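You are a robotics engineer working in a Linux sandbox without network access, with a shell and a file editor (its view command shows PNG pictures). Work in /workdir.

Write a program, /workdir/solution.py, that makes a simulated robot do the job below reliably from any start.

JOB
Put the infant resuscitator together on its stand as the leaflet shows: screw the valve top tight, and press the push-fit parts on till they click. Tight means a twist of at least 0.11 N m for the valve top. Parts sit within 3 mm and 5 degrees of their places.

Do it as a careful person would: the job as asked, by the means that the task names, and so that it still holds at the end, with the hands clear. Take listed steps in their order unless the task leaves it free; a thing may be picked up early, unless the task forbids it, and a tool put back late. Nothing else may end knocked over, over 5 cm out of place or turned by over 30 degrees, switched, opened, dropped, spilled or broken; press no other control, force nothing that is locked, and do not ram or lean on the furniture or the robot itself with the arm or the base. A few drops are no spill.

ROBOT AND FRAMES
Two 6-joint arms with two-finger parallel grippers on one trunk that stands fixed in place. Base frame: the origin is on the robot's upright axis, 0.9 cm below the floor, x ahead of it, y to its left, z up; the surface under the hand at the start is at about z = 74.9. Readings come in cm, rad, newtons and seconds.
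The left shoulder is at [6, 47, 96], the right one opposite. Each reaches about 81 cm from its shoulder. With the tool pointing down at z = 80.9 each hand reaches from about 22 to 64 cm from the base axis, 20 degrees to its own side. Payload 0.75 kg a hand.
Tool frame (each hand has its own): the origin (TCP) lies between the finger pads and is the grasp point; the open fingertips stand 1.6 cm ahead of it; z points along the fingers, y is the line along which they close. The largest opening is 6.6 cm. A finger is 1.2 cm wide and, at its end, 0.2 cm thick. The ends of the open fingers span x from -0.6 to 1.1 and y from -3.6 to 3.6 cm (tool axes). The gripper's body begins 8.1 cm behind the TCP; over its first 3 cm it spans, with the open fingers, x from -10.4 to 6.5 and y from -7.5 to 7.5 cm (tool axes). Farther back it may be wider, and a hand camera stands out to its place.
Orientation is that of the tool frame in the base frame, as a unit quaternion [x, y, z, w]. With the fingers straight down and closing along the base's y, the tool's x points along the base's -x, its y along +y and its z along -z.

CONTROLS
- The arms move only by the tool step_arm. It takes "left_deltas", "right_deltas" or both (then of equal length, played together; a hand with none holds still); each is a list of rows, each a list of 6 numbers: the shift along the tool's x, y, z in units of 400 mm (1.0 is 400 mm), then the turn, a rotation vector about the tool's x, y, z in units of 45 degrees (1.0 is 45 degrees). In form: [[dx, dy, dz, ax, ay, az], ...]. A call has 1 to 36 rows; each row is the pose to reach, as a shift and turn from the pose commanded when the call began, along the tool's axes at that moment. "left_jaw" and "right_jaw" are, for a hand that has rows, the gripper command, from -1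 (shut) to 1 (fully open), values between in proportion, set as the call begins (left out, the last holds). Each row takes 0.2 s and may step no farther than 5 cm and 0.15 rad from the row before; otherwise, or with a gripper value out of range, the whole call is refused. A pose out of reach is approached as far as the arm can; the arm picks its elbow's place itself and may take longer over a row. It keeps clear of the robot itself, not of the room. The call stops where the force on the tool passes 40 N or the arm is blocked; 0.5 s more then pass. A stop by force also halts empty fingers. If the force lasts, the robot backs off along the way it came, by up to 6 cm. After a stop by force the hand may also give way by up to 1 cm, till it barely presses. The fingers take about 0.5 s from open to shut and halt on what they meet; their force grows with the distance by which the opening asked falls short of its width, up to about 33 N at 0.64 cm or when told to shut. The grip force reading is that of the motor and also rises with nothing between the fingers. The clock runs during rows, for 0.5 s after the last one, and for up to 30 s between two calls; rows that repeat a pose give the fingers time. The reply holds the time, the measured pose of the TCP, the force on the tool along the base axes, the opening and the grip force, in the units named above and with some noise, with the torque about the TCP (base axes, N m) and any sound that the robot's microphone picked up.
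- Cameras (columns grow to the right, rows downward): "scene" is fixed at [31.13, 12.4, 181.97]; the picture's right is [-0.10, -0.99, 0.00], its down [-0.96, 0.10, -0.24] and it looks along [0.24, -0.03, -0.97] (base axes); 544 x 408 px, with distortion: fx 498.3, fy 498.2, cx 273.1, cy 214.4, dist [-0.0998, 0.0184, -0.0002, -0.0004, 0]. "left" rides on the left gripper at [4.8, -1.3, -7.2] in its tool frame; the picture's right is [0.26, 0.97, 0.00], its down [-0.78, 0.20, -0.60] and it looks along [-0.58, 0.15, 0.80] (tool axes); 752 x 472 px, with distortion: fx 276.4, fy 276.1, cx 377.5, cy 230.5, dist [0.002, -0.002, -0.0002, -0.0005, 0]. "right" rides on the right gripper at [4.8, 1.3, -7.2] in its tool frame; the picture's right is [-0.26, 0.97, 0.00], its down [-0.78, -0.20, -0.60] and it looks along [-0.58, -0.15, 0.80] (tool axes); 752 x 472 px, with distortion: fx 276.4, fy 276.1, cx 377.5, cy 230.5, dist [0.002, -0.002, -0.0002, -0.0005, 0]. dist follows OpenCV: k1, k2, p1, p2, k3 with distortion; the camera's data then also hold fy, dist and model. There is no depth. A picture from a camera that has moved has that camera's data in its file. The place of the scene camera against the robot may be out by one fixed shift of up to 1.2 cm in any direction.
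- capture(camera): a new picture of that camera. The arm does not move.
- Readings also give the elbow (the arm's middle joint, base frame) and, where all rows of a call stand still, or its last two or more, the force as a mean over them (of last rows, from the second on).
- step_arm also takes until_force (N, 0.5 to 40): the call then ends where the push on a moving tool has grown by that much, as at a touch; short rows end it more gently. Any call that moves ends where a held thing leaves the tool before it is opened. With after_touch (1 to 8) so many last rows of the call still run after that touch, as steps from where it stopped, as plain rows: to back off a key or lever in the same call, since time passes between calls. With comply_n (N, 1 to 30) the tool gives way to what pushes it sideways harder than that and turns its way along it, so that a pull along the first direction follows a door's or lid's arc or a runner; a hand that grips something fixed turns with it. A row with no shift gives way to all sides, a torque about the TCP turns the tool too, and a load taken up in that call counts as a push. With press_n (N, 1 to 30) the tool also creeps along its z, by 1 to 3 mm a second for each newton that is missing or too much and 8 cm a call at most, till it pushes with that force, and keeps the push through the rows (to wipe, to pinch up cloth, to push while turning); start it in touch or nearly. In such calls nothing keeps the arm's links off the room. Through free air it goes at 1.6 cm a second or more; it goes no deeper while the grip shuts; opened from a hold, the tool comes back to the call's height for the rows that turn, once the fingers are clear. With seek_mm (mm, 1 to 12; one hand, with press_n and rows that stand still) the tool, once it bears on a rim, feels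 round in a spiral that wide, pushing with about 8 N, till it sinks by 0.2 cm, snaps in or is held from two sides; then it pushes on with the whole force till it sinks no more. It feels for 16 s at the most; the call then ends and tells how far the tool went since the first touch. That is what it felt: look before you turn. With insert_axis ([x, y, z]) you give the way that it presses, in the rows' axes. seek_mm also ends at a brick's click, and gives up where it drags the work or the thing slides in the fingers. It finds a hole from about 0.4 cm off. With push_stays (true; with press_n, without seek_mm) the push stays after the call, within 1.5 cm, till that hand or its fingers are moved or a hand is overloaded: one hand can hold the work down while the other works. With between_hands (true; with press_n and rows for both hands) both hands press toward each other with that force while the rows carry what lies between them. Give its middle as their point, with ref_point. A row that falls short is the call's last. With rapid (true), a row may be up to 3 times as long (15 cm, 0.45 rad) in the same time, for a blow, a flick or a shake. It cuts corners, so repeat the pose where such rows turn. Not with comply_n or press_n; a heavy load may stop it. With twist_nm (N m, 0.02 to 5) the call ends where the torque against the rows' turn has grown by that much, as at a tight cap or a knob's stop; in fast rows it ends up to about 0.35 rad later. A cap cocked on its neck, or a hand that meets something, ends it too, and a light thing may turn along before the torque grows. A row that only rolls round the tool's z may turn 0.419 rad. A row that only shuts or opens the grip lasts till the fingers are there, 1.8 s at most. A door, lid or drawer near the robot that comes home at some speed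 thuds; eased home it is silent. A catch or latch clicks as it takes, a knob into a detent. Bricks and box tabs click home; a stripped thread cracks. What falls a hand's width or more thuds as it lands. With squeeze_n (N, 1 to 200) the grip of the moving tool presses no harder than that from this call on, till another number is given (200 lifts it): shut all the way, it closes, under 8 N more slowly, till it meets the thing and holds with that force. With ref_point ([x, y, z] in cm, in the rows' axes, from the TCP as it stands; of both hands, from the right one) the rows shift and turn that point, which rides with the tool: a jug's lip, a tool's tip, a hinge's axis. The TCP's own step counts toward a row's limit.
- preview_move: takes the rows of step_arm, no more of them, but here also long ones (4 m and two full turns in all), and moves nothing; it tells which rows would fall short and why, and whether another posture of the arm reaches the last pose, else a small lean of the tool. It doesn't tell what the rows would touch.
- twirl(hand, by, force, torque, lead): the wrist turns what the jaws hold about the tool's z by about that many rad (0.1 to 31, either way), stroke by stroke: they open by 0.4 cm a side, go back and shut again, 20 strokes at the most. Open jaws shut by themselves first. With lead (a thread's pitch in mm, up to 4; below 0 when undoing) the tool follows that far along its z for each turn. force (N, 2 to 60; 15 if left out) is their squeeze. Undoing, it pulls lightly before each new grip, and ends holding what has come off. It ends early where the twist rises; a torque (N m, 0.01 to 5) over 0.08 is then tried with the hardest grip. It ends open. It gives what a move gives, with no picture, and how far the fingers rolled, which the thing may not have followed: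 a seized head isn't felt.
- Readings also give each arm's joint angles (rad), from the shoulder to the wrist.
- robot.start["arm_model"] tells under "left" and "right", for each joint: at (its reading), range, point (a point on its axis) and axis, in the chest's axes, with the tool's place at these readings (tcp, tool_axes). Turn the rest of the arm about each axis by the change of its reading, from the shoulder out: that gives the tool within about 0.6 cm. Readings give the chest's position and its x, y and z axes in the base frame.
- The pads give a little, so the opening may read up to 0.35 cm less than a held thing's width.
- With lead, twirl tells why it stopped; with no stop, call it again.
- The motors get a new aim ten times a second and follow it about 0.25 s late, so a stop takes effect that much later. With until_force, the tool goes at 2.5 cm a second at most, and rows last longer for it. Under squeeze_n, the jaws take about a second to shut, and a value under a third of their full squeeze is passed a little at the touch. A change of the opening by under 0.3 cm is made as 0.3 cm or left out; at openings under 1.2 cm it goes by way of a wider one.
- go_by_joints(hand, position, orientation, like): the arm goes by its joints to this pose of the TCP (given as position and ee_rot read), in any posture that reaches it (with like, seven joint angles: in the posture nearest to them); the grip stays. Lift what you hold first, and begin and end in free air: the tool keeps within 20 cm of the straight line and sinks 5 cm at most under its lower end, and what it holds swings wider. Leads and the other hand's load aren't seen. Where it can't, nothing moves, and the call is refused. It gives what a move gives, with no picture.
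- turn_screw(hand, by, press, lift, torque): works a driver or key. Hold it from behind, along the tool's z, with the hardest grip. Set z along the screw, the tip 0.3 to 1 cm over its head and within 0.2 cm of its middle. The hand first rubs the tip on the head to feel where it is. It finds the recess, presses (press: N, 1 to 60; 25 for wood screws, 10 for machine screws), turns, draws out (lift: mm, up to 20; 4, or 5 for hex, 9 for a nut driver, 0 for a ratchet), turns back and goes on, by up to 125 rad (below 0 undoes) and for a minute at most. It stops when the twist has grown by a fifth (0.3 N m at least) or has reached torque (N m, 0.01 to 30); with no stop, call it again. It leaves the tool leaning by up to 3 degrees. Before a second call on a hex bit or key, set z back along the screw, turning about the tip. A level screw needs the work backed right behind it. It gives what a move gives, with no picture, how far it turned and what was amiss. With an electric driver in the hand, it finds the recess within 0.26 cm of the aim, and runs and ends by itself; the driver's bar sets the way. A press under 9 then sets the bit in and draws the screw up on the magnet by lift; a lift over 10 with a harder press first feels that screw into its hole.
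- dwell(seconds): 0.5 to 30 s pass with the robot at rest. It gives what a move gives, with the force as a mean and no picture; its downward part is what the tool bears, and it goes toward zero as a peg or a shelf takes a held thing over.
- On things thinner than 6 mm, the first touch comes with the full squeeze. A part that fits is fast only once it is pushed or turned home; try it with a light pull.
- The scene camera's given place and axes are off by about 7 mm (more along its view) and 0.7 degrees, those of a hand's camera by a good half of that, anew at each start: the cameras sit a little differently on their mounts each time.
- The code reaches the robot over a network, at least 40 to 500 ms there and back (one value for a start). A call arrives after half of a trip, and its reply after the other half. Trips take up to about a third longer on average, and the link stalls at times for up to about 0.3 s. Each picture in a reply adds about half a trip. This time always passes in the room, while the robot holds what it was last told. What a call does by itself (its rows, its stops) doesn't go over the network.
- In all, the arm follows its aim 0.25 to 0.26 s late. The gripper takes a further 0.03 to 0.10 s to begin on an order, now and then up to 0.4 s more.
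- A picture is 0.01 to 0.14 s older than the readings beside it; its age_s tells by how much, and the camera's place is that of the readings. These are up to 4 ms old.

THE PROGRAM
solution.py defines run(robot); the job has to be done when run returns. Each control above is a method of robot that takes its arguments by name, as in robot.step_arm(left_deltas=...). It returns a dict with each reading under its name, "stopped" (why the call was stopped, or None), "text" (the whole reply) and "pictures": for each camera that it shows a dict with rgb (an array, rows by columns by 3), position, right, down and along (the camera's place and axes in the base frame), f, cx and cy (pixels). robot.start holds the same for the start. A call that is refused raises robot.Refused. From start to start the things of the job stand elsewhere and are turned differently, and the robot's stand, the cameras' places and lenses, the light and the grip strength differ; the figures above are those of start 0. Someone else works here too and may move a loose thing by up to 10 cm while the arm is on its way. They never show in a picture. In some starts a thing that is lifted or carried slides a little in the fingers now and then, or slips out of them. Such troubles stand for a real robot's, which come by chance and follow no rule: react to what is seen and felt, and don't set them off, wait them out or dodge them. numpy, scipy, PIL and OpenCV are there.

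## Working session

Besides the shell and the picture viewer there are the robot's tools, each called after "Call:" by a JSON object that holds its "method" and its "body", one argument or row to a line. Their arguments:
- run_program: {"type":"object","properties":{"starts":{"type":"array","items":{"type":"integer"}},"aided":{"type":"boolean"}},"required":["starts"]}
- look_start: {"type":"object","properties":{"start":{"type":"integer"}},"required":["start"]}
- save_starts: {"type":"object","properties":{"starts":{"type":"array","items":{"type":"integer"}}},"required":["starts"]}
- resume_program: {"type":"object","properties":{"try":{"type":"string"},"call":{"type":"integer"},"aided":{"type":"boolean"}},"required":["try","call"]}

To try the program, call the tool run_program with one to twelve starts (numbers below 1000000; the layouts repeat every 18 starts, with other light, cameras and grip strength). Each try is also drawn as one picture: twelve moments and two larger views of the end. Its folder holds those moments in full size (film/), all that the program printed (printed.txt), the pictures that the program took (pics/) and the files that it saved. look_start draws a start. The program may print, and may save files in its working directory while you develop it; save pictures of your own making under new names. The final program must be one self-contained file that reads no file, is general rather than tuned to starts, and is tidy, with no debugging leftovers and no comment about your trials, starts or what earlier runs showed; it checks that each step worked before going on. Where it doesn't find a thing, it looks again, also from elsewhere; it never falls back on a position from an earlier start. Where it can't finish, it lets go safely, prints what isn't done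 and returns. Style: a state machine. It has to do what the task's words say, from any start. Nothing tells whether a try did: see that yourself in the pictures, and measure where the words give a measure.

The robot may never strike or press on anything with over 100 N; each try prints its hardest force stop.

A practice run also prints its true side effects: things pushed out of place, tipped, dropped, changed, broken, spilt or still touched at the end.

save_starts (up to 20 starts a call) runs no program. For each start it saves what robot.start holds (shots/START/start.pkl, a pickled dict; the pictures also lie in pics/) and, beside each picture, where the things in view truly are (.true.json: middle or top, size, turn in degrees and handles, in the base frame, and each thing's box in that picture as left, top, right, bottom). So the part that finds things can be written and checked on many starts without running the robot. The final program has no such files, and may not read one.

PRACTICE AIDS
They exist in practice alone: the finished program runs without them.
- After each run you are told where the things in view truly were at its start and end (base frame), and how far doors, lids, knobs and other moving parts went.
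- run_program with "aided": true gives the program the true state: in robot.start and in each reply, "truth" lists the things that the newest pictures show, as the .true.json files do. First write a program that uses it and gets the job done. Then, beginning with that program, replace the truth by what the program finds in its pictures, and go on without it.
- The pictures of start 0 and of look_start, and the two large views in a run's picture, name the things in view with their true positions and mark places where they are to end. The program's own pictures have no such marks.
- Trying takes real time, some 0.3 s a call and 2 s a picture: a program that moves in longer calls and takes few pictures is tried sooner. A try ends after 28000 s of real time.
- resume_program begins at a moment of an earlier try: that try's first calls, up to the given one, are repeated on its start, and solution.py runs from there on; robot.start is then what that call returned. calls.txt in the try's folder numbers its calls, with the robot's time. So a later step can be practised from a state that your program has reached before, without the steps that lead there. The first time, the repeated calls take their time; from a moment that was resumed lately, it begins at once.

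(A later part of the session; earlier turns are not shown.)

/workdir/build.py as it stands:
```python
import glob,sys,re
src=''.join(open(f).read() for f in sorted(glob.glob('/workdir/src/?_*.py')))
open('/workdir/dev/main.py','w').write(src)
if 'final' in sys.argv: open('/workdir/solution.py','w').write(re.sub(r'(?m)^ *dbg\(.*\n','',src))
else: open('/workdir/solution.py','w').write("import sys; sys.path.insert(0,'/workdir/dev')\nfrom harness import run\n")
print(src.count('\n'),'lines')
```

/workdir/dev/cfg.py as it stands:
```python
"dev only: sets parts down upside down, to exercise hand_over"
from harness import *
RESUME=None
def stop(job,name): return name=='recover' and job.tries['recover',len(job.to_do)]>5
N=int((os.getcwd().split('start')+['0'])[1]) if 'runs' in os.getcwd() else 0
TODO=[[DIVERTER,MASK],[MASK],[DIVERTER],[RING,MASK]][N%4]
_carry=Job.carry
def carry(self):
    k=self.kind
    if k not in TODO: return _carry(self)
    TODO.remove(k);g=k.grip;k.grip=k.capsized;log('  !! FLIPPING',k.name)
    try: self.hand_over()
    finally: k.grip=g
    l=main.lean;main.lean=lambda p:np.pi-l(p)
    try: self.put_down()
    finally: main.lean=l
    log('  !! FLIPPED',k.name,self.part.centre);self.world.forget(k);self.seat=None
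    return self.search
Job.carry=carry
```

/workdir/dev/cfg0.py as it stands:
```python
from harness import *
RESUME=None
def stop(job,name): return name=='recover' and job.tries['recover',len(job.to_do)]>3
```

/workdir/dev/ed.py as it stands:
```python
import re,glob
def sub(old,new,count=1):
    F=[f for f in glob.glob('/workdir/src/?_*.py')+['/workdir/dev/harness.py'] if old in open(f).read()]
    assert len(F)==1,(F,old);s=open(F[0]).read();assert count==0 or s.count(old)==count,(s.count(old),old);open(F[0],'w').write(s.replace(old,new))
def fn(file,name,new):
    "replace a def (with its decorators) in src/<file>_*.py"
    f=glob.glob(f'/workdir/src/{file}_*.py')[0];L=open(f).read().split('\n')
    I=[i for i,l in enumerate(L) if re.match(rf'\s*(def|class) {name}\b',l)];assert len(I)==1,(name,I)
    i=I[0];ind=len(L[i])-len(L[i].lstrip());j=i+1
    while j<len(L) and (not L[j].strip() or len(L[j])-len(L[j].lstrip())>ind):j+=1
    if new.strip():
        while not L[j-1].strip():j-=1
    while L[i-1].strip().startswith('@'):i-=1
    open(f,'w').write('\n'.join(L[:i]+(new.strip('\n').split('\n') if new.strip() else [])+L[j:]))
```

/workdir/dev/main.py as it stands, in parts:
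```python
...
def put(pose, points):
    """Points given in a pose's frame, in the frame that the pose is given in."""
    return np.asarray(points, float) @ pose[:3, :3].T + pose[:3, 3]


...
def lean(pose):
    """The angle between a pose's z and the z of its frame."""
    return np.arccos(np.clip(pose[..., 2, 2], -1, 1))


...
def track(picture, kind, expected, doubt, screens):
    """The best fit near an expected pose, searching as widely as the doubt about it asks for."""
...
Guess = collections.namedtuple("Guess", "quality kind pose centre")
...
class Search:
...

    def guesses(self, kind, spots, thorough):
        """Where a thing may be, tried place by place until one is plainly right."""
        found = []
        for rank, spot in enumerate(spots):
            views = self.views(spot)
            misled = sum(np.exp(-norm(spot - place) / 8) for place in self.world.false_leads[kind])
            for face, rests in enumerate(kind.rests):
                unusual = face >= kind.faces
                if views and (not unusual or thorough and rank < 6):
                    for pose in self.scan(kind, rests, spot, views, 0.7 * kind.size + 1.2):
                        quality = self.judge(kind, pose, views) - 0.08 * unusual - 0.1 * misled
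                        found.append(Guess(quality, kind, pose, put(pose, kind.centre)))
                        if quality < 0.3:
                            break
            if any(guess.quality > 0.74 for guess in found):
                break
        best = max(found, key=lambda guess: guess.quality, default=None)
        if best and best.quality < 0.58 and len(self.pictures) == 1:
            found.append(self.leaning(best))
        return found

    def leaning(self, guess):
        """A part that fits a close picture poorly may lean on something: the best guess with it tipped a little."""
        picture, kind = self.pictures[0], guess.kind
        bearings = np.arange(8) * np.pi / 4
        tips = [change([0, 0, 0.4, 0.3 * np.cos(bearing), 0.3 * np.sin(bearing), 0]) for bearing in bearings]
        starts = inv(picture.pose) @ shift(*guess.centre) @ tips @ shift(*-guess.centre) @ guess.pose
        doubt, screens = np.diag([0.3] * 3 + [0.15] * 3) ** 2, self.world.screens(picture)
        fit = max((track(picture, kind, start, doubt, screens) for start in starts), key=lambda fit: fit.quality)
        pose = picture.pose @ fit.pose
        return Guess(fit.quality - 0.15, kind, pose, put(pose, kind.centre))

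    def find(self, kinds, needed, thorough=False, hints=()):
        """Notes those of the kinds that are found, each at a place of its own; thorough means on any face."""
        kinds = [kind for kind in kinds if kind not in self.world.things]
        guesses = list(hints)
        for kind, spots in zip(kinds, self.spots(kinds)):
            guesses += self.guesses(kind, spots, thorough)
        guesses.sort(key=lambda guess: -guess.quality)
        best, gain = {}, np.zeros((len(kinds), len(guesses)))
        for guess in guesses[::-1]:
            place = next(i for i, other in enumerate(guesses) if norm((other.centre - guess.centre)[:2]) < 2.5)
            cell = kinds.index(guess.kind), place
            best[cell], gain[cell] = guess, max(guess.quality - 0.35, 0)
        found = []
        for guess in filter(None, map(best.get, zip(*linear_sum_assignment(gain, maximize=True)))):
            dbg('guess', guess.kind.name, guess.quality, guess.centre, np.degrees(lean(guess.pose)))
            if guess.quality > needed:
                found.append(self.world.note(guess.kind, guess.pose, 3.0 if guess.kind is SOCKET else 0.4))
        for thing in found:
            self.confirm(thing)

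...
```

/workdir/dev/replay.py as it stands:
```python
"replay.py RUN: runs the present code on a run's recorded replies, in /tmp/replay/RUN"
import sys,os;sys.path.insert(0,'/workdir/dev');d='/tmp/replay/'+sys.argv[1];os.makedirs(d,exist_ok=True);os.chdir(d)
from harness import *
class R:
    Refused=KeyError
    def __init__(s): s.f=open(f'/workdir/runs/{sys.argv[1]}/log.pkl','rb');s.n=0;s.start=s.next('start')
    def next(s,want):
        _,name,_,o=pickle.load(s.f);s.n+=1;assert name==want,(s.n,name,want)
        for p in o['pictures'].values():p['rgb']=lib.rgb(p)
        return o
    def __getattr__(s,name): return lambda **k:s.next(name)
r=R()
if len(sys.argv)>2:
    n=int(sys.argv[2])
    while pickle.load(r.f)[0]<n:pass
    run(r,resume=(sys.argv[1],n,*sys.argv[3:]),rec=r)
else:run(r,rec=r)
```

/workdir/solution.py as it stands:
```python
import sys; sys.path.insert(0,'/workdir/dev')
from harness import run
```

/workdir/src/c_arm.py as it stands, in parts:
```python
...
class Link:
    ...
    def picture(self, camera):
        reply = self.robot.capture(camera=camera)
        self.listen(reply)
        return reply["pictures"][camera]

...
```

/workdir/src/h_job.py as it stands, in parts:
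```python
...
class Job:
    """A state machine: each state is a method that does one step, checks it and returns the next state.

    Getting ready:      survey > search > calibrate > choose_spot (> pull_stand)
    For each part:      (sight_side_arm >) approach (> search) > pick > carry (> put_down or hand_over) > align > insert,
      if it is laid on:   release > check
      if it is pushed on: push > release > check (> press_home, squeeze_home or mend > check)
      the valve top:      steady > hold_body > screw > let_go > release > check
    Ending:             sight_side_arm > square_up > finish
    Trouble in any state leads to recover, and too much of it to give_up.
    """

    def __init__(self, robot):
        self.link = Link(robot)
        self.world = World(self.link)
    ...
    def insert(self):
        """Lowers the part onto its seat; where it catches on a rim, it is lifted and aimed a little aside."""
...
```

```bash
cd /workdir; cp dev/cfg0.py dev/cfg.py; cp -r src dev/src_v3; python - <<'E'
import sys; sys.path.insert(0,'dev')
from ed import *
sub('''    def guesses(self, kind, spots, thorough):
        """Where a thing may be, tried place by place until one is plainly right."""
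        found = []
''','''    def guesses(self, kind, spots, thorough, hints):
        """Where a thing may be, tried place by place until one is plainly right."""
        found = list(hints)
''')
sub('''            found.append(self.leaning(best))
''','''            found += [self.leaning(guess) for guess in [best, *hints]]
''')
sub('''        guesses = list(hints)
        for kind, spots in zip(kinds, self.spots(kinds)):
            guesses += self.guesses(kind, spots, thorough)
''','''        guesses = []
        for kind, spots in zip(kinds, self.spots(kinds)):
            guesses += self.guesses(kind, spots, thorough, [hint for hint in hints if hint.kind is kind])
''')
sub('''        pose = picture.pose @ fit.pose
        return Guess(fit.quality - 0.15''','''        dbg('lean0', fit.quality, np.degrees(lean(picture.pose @ fit.pose)), put(picture.pose @ fit.pose, kind.centre))
        fit = track(picture, kind, fit.pose, doubt, screens)
        pose = picture.pose @ fit.pose
        dbg('lean', guess.quality, fit.quality, np.degrees(lean(pose)), put(pose, kind.centre))
        return Guess(fit.quality - 0.15''')
E
python build.py; cd dev; export OMP_NUM_THREADS=1 OPENBLAS_NUM_THREADS=1; (timeout 250 python replay.py 045_start300 851 approach >/dev/null 2>&1; head -20 /tmp/replay/045_start300/log.txt | cut -c1-170) ; (timeout 200 python replay.py 045_start305 906 approach >/dev/null 2>&1; head -30 /tmp/replay/045_start305/log.txt | cut -c1-170); grep -c 'dbg guess' /dev/null; grep -n "PRINT" ../runs/039_start16[79]/log.txt | cut -c1-150 | head -20
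```

```text
2527 lines
851 STATE approach face mask t 2116 cpu 0
854    see right face mask q 0.31 sh 1.00 d 20 moved [0. 0. 0.] err [ 0.22  0.07 -0.26] tilt 68.1/83
854    dbg lean0 0.5 165.69 [47.76 31.39 75.81]
854    dbg lean 0.34 0.54 163.47 [47.68 31.08 75.42]
854    dbg lean0 0.7 83.17 [48.68 -0.64 75.69]
854    dbg lean 0.34 0.65 85.17 [48.65 -0.66 75.71]
854    dbg guess face mask 0.5 [48.65 -0.66 75.71] 85.17
854    found face mask [48.65 -0.66 75.71] tilt 85 true [48.6, -1.0, 75.6] 83
854    see right face mask q 0.65 sh 1.00 d 20 moved [-0.   -0.01  0.  ] err [0.04 0.34 0.11] tilt 85.2/83
854 STATE pick face mask t 2155 cpu 3
854    dbg hold right 2.4 90.0 0.26 [ 0.83  1.04  0.85 -0.08  0.98  1.52]
854    dbg way 0.8 15
856 PRINT pick: something is in the right arm's way
856 STATE recover face mask t 2168 cpu 9
857 Traceback (most recent call last):
  File "/workdir/dev/harness.py", line 92, in run
    job.run(getattr(job,getattr(cfg,'STATE',None) or name))
    ~~~~~~~^^^^^^^^^^^^^^^^^^^^^^^^^^^^^^^^^^^^^^^^^^^^^^^^
  File "/workdir/dev/main.py", line 1811, in run
    state = self.step(state)
906 STATE approach face mask t 1946 cpu 0
908    see left face mask q 0.42 sh 1.00 d 21 moved [0. 0. 0.] err [ 0.52  0.61 -0.39] tilt 180.0/173
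908    dbg lean0 0.58 173.44 [63.44 26.92 75.99]
908    dbg lean 0.48 0.58 173.14 [63.45 26.91 75.97]
908    dbg lean0 0.58 173.13 [63.44 26.91 75.98]
908    dbg lean 0.45 0.58 173.16 [63.45 26.91 75.97]
908    dbg guess face mask 0.48 [63.26 26.96 75.91] 180.0
908    found face mask [63.26 26.96 75.91] tilt 180 true [63.4, 26.2, 76.3] 173
908    see left face mask q 0.40 sh 1.00 d 20 moved [ 0.06 -0.03 -0.  ] err [-0.08  0.73 -0.39] tilt 180.0/173
908 STATE pick face mask t 1982 cpu 3
908    dbg hold left 11.96 10.0 0.0 [-0.31  1.07  0.83 -0.09  1.09  0.5 ]
910    see left face mask q 0.35 sh 1.00 d 11 moved [0. 0. 0.] err [-0.08  0.73 -0.39] tilt 180.0/173
910 PRINT pick: the face mask is no longer where it was
910 STATE recover face mask t 1988 cpu 3
917    see right stand q 0.76 sh 0.65 d 26 moved [ 0.01 -0.02  0.  ] err [ 0.27  0.16 -0.14] tilt 0.3/0
919 STATE approach face mask t 2018 cpu 4
921    see left face mask q 0.38 sh 1.00 d 18 moved [0. 0. 0.] err [-0.08  0.73 -0.38] tilt 180.0/173
921    dbg lean0 0.61 172.97 [63.43 26.84 76.05]
921    dbg lean 0.52 0.6 173.21 [63.46 26.83 76.01]
921    dbg lean0 0.61 173.02 [63.44 26.84 76.04]
921    dbg lean 0.41 0.6 173.2 [63.46 26.83 76.01]
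921    dbg guess face mask 0.52 [63.16 26.91 75.91] 180.0
921    found face mask [63.16 26.91 75.91] tilt 180 true [63.4, 26.2, 76.3] 173
921    see left face mask q 0.38 sh 1.00 d 18 moved [ 0.22 -0.07 -0.01] err [-0.01  0.64 -0.39] tilt 180.0/173
921 STATE pick face mask t 2025 cpu 6
921    dbg hold left 11.66 -10.0 0.0 [-0.37  1.06  0.86  0.1   1.08  2.58]
924    see left face mask q 0.34 sh 1.00 d 12 moved [0. 0. 0.] err [-0.01  0.64 -0.39] tilt 180.0/173
924 PRINT pick: the face mask is no longer where it was
924 STATE recover face mask t 2037 cpu 7
931    see right stand q 0.75 sh 0.45 d 24 moved [0.   0.01 0.  ] err [ 0.27  0.17 -0.14] tilt 0.3/0
0
../runs/039_start167/log.txt:162:96 PRINT carry: the left arm was stopped: dropped on purpose
../runs/039_start167/log.txt:420:210 PRINT pick: the intake housing is no longer where it was
../runs/039_start167/log.txt:447:242 PRINT pick: the intake housing is no longer where it was
../runs/039_start167/log.txt:568:295 PRINT pick: the intake housing is no longer where it was
../runs/039_start167/log.txt:1006:620 PRINT carry: the right arm was stopped: dropped on purpose
../runs/039_start167/log.txt:1259:861 PRINT carry: the right arm was stopped: dropped on purpose
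../runs/039_start167/log.txt:1327:898 PRINT pick: the membrane ring is no longer where it was
../runs/039_start167/log.txt:1336:909 PRINT pick: the membrane ring cannot be taken where it is
../runs/039_start167/log.txt:1454:974 PRINT check: the membrane ring did not stay on
../runs/039_start167/log.txt:1672:1088 PRINT check: the membrane ring did not stay on
../runs/039_start167/log.txt:1677:1094 PRINT search: there is nowhere else to look
../runs/039_start167/log.txt:1679:1094 PRINT Not done: mounting the membrane ring, mounting the exhaust diverter, mounting the face mask, mounting the
../runs/039_start169/log.txt:494:350 PRINT carry: the left arm was stopped: dropped on purpose
../runs/039_start169/log.txt:673:452 PRINT carry: the right arm was stopped: dropped on purpose
../runs/039_start169/log.txt:747:487 PRINT check: the lip valve did not stay on
../runs/039_start169/log.txt:817:523 PRINT check: the lip valve did not stay on
../runs/039_start169/log.txt:890:560 PRINT check: the lip valve did not stay on
../runs/039_start169/log.txt:959:597 PRINT check: the lip valve did not stay on
../runs/039_start169/log.txt:1034:633 PRINT check: the lip valve did not stay on
../runs/039_start169/log.txt:1104:671 PRINT check: the lip valve did not stay on
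```

```bash
cd /workdir; python - <<'E'
import sys; sys.path.insert(0,'dev')
from ed import *
sub('''        dbg('lean0', fit.quality, np.degrees(lean(picture.pose @ fit.pose)), put(picture.pose @ fit.pose, kind.centre))
        fit = track(picture, kind, fit.pose, doubt, screens)
''','')
sub('''        return Guess(fit.quality - 0.15, kind''','''        return Guess(fit.quality - (0.05 if self.world.whim else 0.15), kind''')
sub('''        """A part that fits a close picture poorly may lean on something: the best guess with it tipped a little."""
''','''        """A part that fits a close picture poorly may lean on something: the best guess with it tipped a little.

        This is believed more readily once something has gone wrong.
        """
''')
E
python build.py; cd dev; export OMP_NUM_THREADS=1 OPENBLAS_NUM_THREADS=1; (timeout 200 python replay.py 045_start305 906 approach >/dev/null 2>&1; head -30 /tmp/replay/045_start305/log.txt | cut -c1-170 | tail -12); awk '$1>=452 && $1<=525' ../runs/039_start169/log.txt | grep -E 'lip valve|STATE|PRINT|jaw' | cut -c1-170 | head -60
```

```text
2528 lines
    return _step(self,state)
  File "/workdir/dev/main.py", line 1816, in step
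    return state()
  File "/workdir/dev/main.py", line 2491, in recover
    hand.arm.anchor()
    ~~~~~~~~~~~~~~~^^
  File "/workdir/dev/main.py", line 521, in anchor
    self.link.call("go_by_joints", hand=self.side, position=pose[:3, 3].tolist(),
    ~~~~~~~~~~~~~~^^^^^^^^^^^^^^^^^^^^^^^^^^^^^^^^^^^^^^^^^^^^^^^^^^^^^^^^^^^^^^^
                   orientation=Rotation.from_matrix(pose[:3, :3]).as_quat().tolist(),
                   ^^^^^^^^^^^^^^^^^^^^^^^^^^^^^^^^^^^^^^^^^^^^^^^^^^^^^^^^^^^^^^^^^^
                   like=np.insert(aim * self.mirror, 2, 0).tolist())
452 PRINT carry: the right arm was stopped: dropped on purpose
452 STATE recover lip valve t 995 cpu 178
457   !! MOVED lip valve [57.1, -25.7, 79.7] [55.6, -21.0, 76.4] 89
458 STATE approach lip valve t 1020 cpu 179
458 STATE search lip valve t 1020 cpu 179
481 STATE check lip valve t 1067 cpu 206
486    see right lip valve q 0.00 sh 0.88 d 16 moved [0. 0. 0.] err [-16.98  23.58  18.13] tilt 0.4/89
487    dbg CHECK lip valve False False [ 0. -0.  0.] 0.0 -0.0 lip valve [55.6, -21.0, 76.4] yaw 13 tilt 89
487 PRINT check: the lip valve did not stay on
487 STATE recover lip valve t 1104 cpu 207
494 STATE approach lip valve t 1133 cpu 207
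494 STATE search lip valve t 1133 cpu 207
517 STATE check lip valve t 1180 cpu 230
522    see right lip valve q 0.00 sh 0.87 d 16 moved [0. 0. 0.] err [-16.95  23.53  18.13] tilt 0.4/89
523    dbg CHECK lip valve False False [ 0. -0.  0.] 0.0 -0.0 lip valve [55.6, -21.0, 76.4] yaw 13 tilt 89
523 PRINT check: the lip valve did not stay on
523 STATE recover lip valve t 1214 cpu 231
```

```bash
head -12 /tmp/replay/045_start305/log.txt | cut -c1-170; cd /workdir; grep -n "STATE approach face" runs/045_start305/log.txt | head; sed -n 225,451p src/f_world.py
```

```text
906 STATE approach face mask t 1946 cpu 0
908    see left face mask q 0.42 sh 1.00 d 21 moved [0. 0. 0.] err [ 0.52  0.61 -0.39] tilt 180.0/173
908    dbg lean 0.48 0.58 173.44 [63.44 26.92 75.99]
908    dbg lean 0.45 0.58 173.13 [63.44 26.91 75.98]
908    dbg guess face mask 0.53 [63.44 26.91 75.98] 173.13
908    found face mask [63.44 26.91 75.98] tilt 173 true [63.4, 26.2, 76.3] 173
908    see left face mask q 0.58 sh 1.00 d 20 moved [ 0.  0. -0.] err [ 0.04  0.71 -0.32] tilt 173.1/173
908 STATE pick face mask t 1982 cpu 3
908    dbg hold left 11.51 0.0 0.0 [-0.34  1.13  0.69  0.01  1.2  -0.1 ]
909 PRINT pick: something is in the left arm's way
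909 STATE recover face mask t 1988 cpu 3
910 Traceback (most recent call last):
1092:842 STATE approach face mask t 1769 cpu 204
1123:883 STATE approach face mask t 1902 cpu 214
1161:906 STATE approach face mask t 1946 cpu 243
1172:919 STATE approach face mask t 2018 cpu 247
1220:956 STATE approach face mask t 2118 cpu 276
1231:969 STATE approach face mask t 2195 cpu 280
1242:981 STATE approach face mask t 2235 cpu 283
1245:983 STATE approach face mask t 2242 cpu 285
1313:1030 STATE approach face mask t 2368 cpu 336

    def __init__(self, hand, ignore=(), also=(), bare=None):
        world = hand.world
        self.hand, self.world = hand, world
        things = [thing for thing in world.everything if thing not in ignore]
        self.load = [put(thing.pose_on(hand), thing.kind.skin[::9]) for thing in things if thing.parent is hand]
        cloud = [put(thing.pose, thing.kind.skin) for thing in things if thing.parent is not hand]
        cloud += [put(bare.pose, skin) for skin in bare.kind.skins[1:]] if bare else []
        for q, gap in [(hand.other.q, hand.other.arm.gap), *also]:
            centres, radii = hand.other.balls(q, gap)
            cloud.append((centres[:, None] + 1.45 * radii[:, None, None] * AROUND).reshape(-1, 3))
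        self.cloud = cKDTree(np.vstack(cloud))

    def clearance(self, q, gap):
        centres, radii = self.hand.balls(q, gap, self.load)
        from_things = self.cloud.query(centres, distance_upper_bound=8)[0]
        from_trunk = np.maximum(centres[..., 0] - 17, centres[..., 2] - 85)
        from_floor = centres[..., 2] - self.world.floor(centres)
        return (np.min([from_things, from_trunk, from_floor], 0) - radii).min(-1)

    def cost(self, q, gap):
        """How awkward postures are; infinite for those out of reach or in collision."""
        room = self.hand.room(q)
        able = room.min(-1) > 0
        clear = np.full(able.shape, -1.0)
        clear[able] = self.clearance(q[able], gap)
        cost = (np.exp(-room.clip(0) / 0.25).sum(-1) + np.exp(-np.abs(q[..., 4]) / 0.25) + np.exp(-clear.clip(0) / 0.5)
                + 0.15 * np.abs(np.sin(q[..., 3])) + 0.03 * np.abs(q[..., 5]) + 0.05 * np.abs(q[..., 3]))
        return np.where(clear > 0, cost, np.inf)

    def postures(self, poses, gap, *on_the_way):
        """For each tool pose the better posture and its cost: the worst of it and of the poses on the way to it."""
        best, least = 0.0, np.full(len(poses), np.inf)
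        for wrist in ([0, 0, 0, 0, 900, 0], [0, 0, 0, 0, -900, 0]):
            q = self.hand.arm.ik(poses, np.array(wrist))
            cost = np.where(np.abs(q[:, 3]) < 2.0, 0.0, np.inf)
            for others in (poses, *on_the_way):
                left = np.isfinite(cost)
                there = self.hand.arm.ik(others[left], q[left])
                swing = np.abs(there - q[left]).max(1)
                cost[left] = np.maximum(cost[left], self.cost(there, gap) + swing ** 2)
            best, least = np.where((cost < least)[:, None], q, best), np.minimum(cost, least)
        return best, least - 0.1 * self.world.whim * self.world.dice.gumbel(size=len(least))

    def from_above(self, poses, gap, rise):
        return self.postures(poses, gap, raised(poses, rise), raised(poses, rise / 2.5))


class Hand(Tool):
    """Moves a tool to true poses, clear of what is known to be around."""

    def __init__(self, world, arm):
        super().__init__(world.estimate, arm)
        self.world, self.side, self.picture = world, arm.side, None
        self.outward = 1 if arm.side == "left" else -1
        self.rest = np.array([0.0, -0.35, 1.95, 0.0, 1.3, 0.0])

    @property
    def other(self):
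        return next(hand for hand in self.world.hands if hand is not self)

    def look(self):
        self.picture = self.world.look(self.side)
        return self.picture

    def room(self, q):
        """How far each joint is from the end of its range."""
        return np.minimum(q - self.offsets.value - self.arm.low, self.arm.high - q + self.offsets.value)

    def balls(self, q, gap, load=()):
        """Centres and radii of balls that cover the forearm, the gripper and its load, with a margin."""
        cuts = np.array(FINGER)[::-1]
        balls = [(x, y, -10.4, 3.0) for x in (-1, 1) for y in (-6, -3, 0, 3, 6)]
        balls += [(-5, 0, -12.5, 3.5), (-8.5, 0, -12.3, 4.6), (5.3, -1.4 * self.outward, -7.8, 2.2)]
        balls += [(0, 0, z, 4.8) for z in (-14, -17, -20)]
        for z in (1.35, 0.7, -0.2, -1.3, -2.7, -4.6, -6.8):
            x0, x1, inner, _, outer = (np.interp(z, cuts[:, 0], column) for column in cuts.T[1:])
            r = max((outer - inner) / 2, 0.22)
            balls += [(x, side * (gap + inner + outer) / 2, z, r + 0.08 * (1.6 - z))
                      for x in np.linspace(x0 + r, x1 - r, 3) for side in (-1, 1)]
        balls = np.array(balls + [(*point, 0.4) for points in load for point in points])
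        links = self.arm.links(q)
        forearm = np.outer(np.linspace(0, 25, 6), [1, 0, 0])
        centres = [points @ np.swapaxes(link[..., :3, :3], -1, -2) + link[..., None, :3, 3]
                   for points, link in ((balls[:, :3], links[6]), (forearm, links[2]))]
        return np.concatenate(centres, -2), np.r_[balls[:, 3], np.full(len(forearm), 5.5)]

    def ways(self, start, goal, detours):
        """Ways between two postures, the shortest first: straight, over the top, and by some random detours."""
        ends = []
        for q in (start, goal):
            inward = -spin(Z, q[0])[:3, 0]
            vias = [self.arm.ik(shift(*up * UP + back * inward) @ self.arm.fk(q), q)
                    for up, back in ((5, 2), (12, 6), (3, 12), (22, 14))]
            vias += list(q + self.world.dice.normal(0, 7 / LEVERS, (detours, 6)))
            ends.append([[]] + [[via] for via in vias if self.room(via).min() > 0])
        folded = [np.r_[q[0], self.rest[1:]] for q in (start, goal)]
        ways = [np.array([start, *a, *middle, *b, goal]) for a in ends[0] for b in ends[1] for middle in ([], folded)]
        return sorted(ways, key=lambda way: (np.abs(np.diff(way, axis=0)) @ LEVERS).sum())

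    def travel(self, goal, jaw=None):
        """Goes to a posture by the shortest way that is clear."""
        if not self.arm.anchored:
            self.arm.anchor()
        space = Space(self)
        gaps = {self.arm.gap, self.arm.gap if jaw is None else jaw}
        for wanted, detours in ((1.5, 0), (0.8, 0), (0.8, 15), (0.3, 15)):
            for way in self.ways(self.q, goal, detours):
                along = np.r_[0, (np.abs(np.diff(way, axis=0)) @ LEVERS).cumsum()]
                at = np.linspace(0, along[-1], int(along[-1] / 2) + 2)
                path = np.stack([np.interp(at, along, joint) for joint in way.T], 1)
                clear = np.min([space.clearance(path, gap) for gap in gaps], 0)
                needed = np.minimum(np.minimum(clear[0] + 0.03 * at, clear[-1] + 0.03 * at[::-1]) - 0.15, wanted)
                if (clear >= needed).all():
                    dbg('way', wanted, detours) if wanted < 1 else 0
                    return self.arm.follow([self.as_read(q) for q in way[1:]], jaw=jaw)
        raise Trouble(f"no clear way for the {self.side} arm")

    def park(self):
        if np.abs(self.q - self.rest).max() > 0.1:
            self.travel(self.rest)

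    def line(self, pose, pace=0.3, **options):
        """Goes straight to a pose."""
        q, start = self.q, self.pose
        step = between(start, pose)
        path = []
        for share in np.linspace(0, 1, int(norm(step * np.repeat([0.7, 10], 3))) + 2)[1:]:
            q = self.arm.ik(start @ change(share * step), q)
            if (self.room(q) < -np.array([0.04, 0.04, 0.12, 0.04, 0.04, 0.04])).any():
                raise Trouble(f"out of the {self.side} arm's reach")
            path.append(self.as_read(q))
        self.arm.follow(path, pace, **options)

    def withdraw(self):
        """Draws the open fingers off what they are round, by the easiest way that does not brush it."""
        angle = np.radians(np.arange(-90, 91, 15))
        far = np.array([[1.5], [3.0], [4.5]])
        poses = self.pose @ shift(far * np.sin(angle), 0, -far * np.cos(angle))
        q = self.arm.ik(poses, self.q)
        room, clear = self.room(q).min(-1), Space(self).clearance(q, self.arm.gap)
        cost = np.exp(-room / 0.05) + np.exp(-clear / 0.3) + ((q - self.q) ** 2).max(-1)
        self.line(poses[-1, (cost.sum(0) + 0.5 * angle ** 2 - 0.15 * poses[-1, :, 2, 3]).argmin()])

    def correct(self, pose, point=TIP, tolerance=0.08, free=True):
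        """Brings a point of the tool right above or below its place in a pose, mostly by the wrist."""
        ease, behind = np.array([0.7, 0.3, 0.6, 4.0, 4.0, 0.0]), np.zeros(6)
        for _ in range(4):
            at = put(self.pose, point)
            miss = (put(pose, point) - at)[:2]
            if norm(miss) < tolerance:
                break
            rates = self.arm.rates(self.q, at)[:2] * ease
            q = self.arm.q + ease * (rates.T @ np.linalg.solve(rates @ rates.T + 50 * np.eye(2), miss))
            self.arm.follow([q + behind], 0.15, free)
            behind += 0.0 if free else 0.3 * (q - self.arm.q)

    def above(self, pose, point=TIP):
        """How far a point of the tool is above its place in a pose."""
        return put(self.pose, point)[2] - put(pose, point)[2]

    def arrive(self, pose, point=TIP, tolerance=0.35):
        """Goes to a pose close by, in as many steps as it takes; tells if a point of the tool has got there."""
        for count, short in enumerate((0.1, 0, 0, 0, 0)):
            self.line(shift(z=short) @ pose, 0.15)
            if self.above(pose, point) < 0.4:
                self.correct(pose, point)
            elif count >= 2:
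                break
            if abs(self.above(pose, point)) < 0.14:
                break
        return abs(self.above(pose, point)) < tolerance

    def press(self, pose, point, most):
        """Pushes down toward a pose, ever harder, until something clicks."""
        clicks = self.arm.link.clicks
        for force in [4, *np.arange(4, most, 3), most]:
            above = self.above(pose, point)
            if self.arm.link.clicks > clicks or above < -0.6:
                break
            if self.arm.drive([self.bearing(shift(z=above) @ pose, -force * UP, point)] * 3):
                break
        dbg('press', force, put(self.pose, point) - put(pose, point), self.arm.link.reply[self.side + '_ft_force'])

    def bearing(self, pose, force, point=TIP):
        """Where to aim the motors so that the tool stands at a pose and pushes with a force at a point of it."""
        q = self.as_read(self.arm.ik(pose, self.q))
        load = force @ self.arm.rates(q, put(self.arm.fk(q), point))[:3]
        return q + self.arm.sag(q) + self.arm.urge * self.arm.friction + load / STIFFNESS

    def touch(self, grip):
        """Shuts the fingers gently; in a pinch they first come near the wall, so as not to fling the part."""
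        if grip.off:
            self.arm.set_jaw(grip.width + 0.05)
        self.arm.set_jaw(0, GENTLY)

    def relax(self):
        """Stops pushing, without moving."""
        self.arm.urge = np.zeros(6)
        self.arm.glide(self.bearing(self.pose, -1.5 * UP))

    def get_clear(self):
        """Lets go of whatever is between the fingers and goes to rest."""
        if Space(self).clearance(self.q, self.arm.gap) < 2:
            if self.arm.gripping:
                self.arm.set_jaw(min(self.arm.gap + 1.5, OPEN))
            self.withdraw()
        self.park()

    def broadside(self, point, way):
        """How far round from the arm's line something at this place that points this way is seen from the side."""
        return wrap(2 * (azimuth(way) - azimuth(point - self.arm.shoulder)) + np.pi) / 2

    def view(self, point, distance=18.0, elevation=0.9, bearing=0.0, also=()):
        """Points the camera at a place: from about that far and high, and that much round from the arm's line."""
        camera = self.world.cameras[self.side].pose_on(self)[:3, 3]
        far, high, round_by, ahead = grid([0, 3, 6, 10, 16, 24], [-0.45, -0.3, -0.15, 0, 0.15, 0.3],
                                          [-0.6, -0.3, 0, 0.3, 0.6], [0.25, 0.6, 0.85])
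        ray = unit(np.stack([-np.sin(ahead), np.full(len(far), 0.15 * self.outward), np.cos(ahead)], 1))
        x, y, _ = point - self.arm.shoulder
        poses = (shift(*point) @ pointing(np.arctan2(y, x) + bearing + round_by, np.pi / 2 - elevation - high - ahead)
                 @ shift(*-(camera + ray * (distance + far)[:, None]).T))
        q, cost = Space(self, also=also).postures(poses, OPEN, shift(z=-1.5) @ poses)
        cost += 0.07 * far + 4 * high ** 2 + 0.8 * round_by ** 2
        if np.isinf(cost.min()):
            raise Trouble(f"the {self.side} camera cannot be brought to see {np.round(point)}")
        self.travel(q[cost.argmin()], jaw=OPEN)
```

```bash
cd /workdir; cat > dev/cfg.py <<'E'
from harness import *
RESUME=('045_start305',906,'approach') if '305' in os.getcwd() else ('045_start300',851,'approach')
def stop(job,name): return name=='recover' and job.tries['recover',len(job.to_do)]>5
E
ls runs | tail -16
```

```text
041_start195
042_start189
043_start189
044_start189
045_start300
045_start301
045_start302
045_start303
045_start304
045_start305
045_start306
045_start307
045_start308
045_start309
045_start310
045_start311
```

Call:
{"method": "resume_program", "body": {
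  "try": "045_start305",
  "call": 906,
  "aided": true
}}

```text
start 305: the program ran to its end; ended at 2345 s after 172 calls; force stops 0; side effects: none; picture: runs/046_start305/film.png
truly, at the start (base frame, cm): resuscitator stand middle [57.4, -11.7, 75.0], turned -92.0 degrees; intake housing middle [46.4, 19.3, 77.0], turned -8.0 degrees; intake disc middle [47.1, 30.8, 74.6], turned 102.0 degrees; lip valve middle [52.9, -44.0, 74.5], turned -44.0 degrees; membrane ring middle [55.8, -33.9, 73.7], turned -116.0 degrees; resuscitator bag middle [58.4, 30.5, 77.1], turned -98.0 degrees; valve body middle [56.8, 17.1, 76.0], turned 93.0 degrees; valve top middle [34.3, -31.1, 76.5], turned -97.0 degrees; exhaust diverter middle [40.3, -24.1, 74.8], turned 81.0 degrees; face mask middle [41.5, -37.4, 76.0], turned -45.0 degrees; pressure limiter middle [39.8, -30.1, 75.0], turned 20.0 degrees; valve parts tray middle [39.8, -31.8, 73.9], turned -97.0 degrees; bag parts tray middle [54.6, 24.0, 73.9], turned -103.0 degrees
truly, at the end (base frame, cm): resuscitator stand middle [41.5, -4.7, 75.0], turned -76.0 degrees; resuscitator bag middle [41.4, -4.7, 84.5], turned 121.0 degrees; valve body middle [41.9, -6.7, 91.8], turned -77.0 degrees; valve top middle [41.4, -4.7, 95.3], turned -173.0 degrees; exhaust diverter middle [41.3, -4.2, 95.1], turned -76.0 degrees; face mask middle [41.4, -4.7, 97.9], turned 5.0 degrees; valve parts tray middle [39.8, -31.8, 73.9], turned -97.0 degrees; theatre towel middle [50.8, -70.9, 75.4], its own corners [[48.3, -72.3, 73.3], [42.8, -79.9, 76.4], [52.3, -78.6, 77.0], [56.9, -64.6, 73.3]], 19% lying open; bag parts tray middle [54.6, 24.0, 73.9], turned -103.0 degrees
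The resuscitator is put together.
```

Call:
{"method": "resume_program", "body": {
  "try": "045_start300",
  "call": 851,
  "aided": true
}}

```text
start 300: the program ran to its end; ended at 2579 s after 175 calls; force stops 0; side effects: none; picture: runs/047_start300/film.png
truly, at the start (base frame, cm): resuscitator stand middle [41.7, 14.4, 74.9], turned 20.0 degrees; intake housing middle [54.1, 26.6, 76.1], turned 160.0 degrees; intake disc middle [37.8, 46.8, 74.5], turned 50.0 degrees; lip valve middle [55.9, -19.6, 75.1], turned 71.0 degrees; membrane ring middle [50.6, -9.7, 74.4], turned -3.0 degrees; resuscitator bag middle [57.3, 42.5, 76.2], turned -10.0 degrees; valve body middle [29.9, 42.6, 75.9], turned 154.0 degrees; valve top middle [47.9, -17.5, 76.4], turned -167.0 degrees; exhaust diverter middle [61.6, -9.6, 74.7], turned 71.0 degrees; face mask middle [63.9, -25.1, 75.9], turned -158.0 degrees; pressure limiter middle [48.8, -28.2, 74.9], turned 90.0 degrees; bag parts tray middle [40.7, 38.4, 73.8], turned -85.0 degrees; valve parts tray middle [55.0, -18.0, 73.8], turned -79.0 degrees
truly, at the end (base frame, cm): resuscitator stand middle [37.5, 3.3, 74.9], turned 20.0 degrees; lip valve middle [37.5, 3.3, 94.4], turned 91.0 degrees; resuscitator bag middle [37.5, 3.3, 84.4], turned 73.0 degrees; valve body middle [38.2, 1.4, 91.7], turned -70.0 degrees; valve top middle [37.5, 3.3, 95.2], turned -145.0 degrees; face mask middle [37.5, 3.3, 97.8], turned -139.0 degrees; pressure limiter middle [39.2, -1.4, 93.7], turned -123.0 degrees; bag parts tray middle [40.7, 38.4, 73.8], turned -85.0 degrees
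The resuscitator is put together.
```

```bash
cd /workdir; cp dev/cfg0.py dev/cfg.py; python build.py final; python /tmp/lint.py; awk 'length>120{print FILENAME": "FNR": "length}' solution.py; grep -nE 'dbg|truth|open\(|pickle|start [0-9]' solution.py | head; sed -n 1,40p solution.py
```

```text
2528 lines
unused local carry {'effects'}
undefined set()
unused global []
unused attr set()
solution.py: 1786: 121
"""Puts the infant resuscitator together on its stand.

Lengths are in cm, angles in rad.  A pose is a 4 x 4 matrix; a small change of a pose is six numbers,
a shift and then a rotation vector.  The state machine is the class Job at the end of the file.
"""
import collections
import contextlib
import functools
import itertools
from dataclasses import dataclass

import cv2
import numpy as np
from scipy.optimize import linear_sum_assignment
from scipy.spatial import ConvexHull, cKDTree
from scipy.spatial.transform import Rotation


# ---------------------------------------------------------------------------------------------
# Geometry
# ---------------------------------------------------------------------------------------------

X, Y, Z = 0, 1, 2
UP = np.array([0.0, 0.0, 1.0])
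norm = np.linalg.norm


def unit(v):
    v = np.asarray(v, float)
    return v / np.maximum(norm(v, axis=-1, keepdims=True), 1e-12)


def shift(x=0.0, y=0.0, z=0.0):
    """Pure shifts; arrays give arrays of poses."""
    by = np.stack(np.broadcast_arrays(x, y, z), -1)
    pose = np.tile(np.eye(4), by.shape[:-1] + (1, 1))
    pose[..., :3, 3] = by
    return pose


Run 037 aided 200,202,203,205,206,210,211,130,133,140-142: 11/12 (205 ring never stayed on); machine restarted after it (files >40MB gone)
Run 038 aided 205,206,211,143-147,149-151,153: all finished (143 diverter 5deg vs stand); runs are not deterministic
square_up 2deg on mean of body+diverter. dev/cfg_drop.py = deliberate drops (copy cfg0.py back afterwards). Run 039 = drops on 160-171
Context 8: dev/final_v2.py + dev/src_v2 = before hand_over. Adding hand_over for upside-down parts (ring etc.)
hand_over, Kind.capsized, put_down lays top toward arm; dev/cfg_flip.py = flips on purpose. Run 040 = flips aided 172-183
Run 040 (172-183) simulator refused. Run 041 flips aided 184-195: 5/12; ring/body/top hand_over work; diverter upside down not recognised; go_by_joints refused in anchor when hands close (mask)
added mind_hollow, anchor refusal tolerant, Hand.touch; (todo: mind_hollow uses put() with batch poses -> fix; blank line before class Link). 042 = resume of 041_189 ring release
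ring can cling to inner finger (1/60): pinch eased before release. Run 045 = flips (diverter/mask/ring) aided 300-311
```

```bash
cd /workdir; python - <<'E'
import sys; sys.path.insert(0,'dev')
from ed import *
sub('''    For each part:      (sight_side_arm >) approach (> search) > pick > carry (> put_down or hand_over) > align > insert,
''','''    For each part:      (sight_side_arm >) approach (> search) > pick > carry (> put_down, hand_over) > align > insert,
''')
sub('(> press_home, squeeze_home or mend > check)','(> press_home, squeeze_home, mend > check)')
E
python build.py final; awk 'length>120{print FILENAME": "FNR": "length}' solution.py; grep -n "effects" solution.py; cp solution.py dev/final_v3.py; rm -r dev/src_v3; cp -r src dev/src_v3
df -h /workdir | tail -1
```

```text
2528 lines
631:    pose, effects = np.eye(4), []
633:        pose = link.carry(pose, effects)
634:    return pose, effects
644:    def carry(self, pose, effects):
648:        effects.append((self.unknown, adjoint(pose)))
662:    def carry(self, pose, effects):
665:        effects += [(unknown, rates * factor) for unknown, factor in self.errors]
708:        for sign, effects in ((-1, moves_eye), (1, moves_thing)):
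709:            for unknown, effect in effects:
/dev/vda        252G   24G   58G  29% /
```

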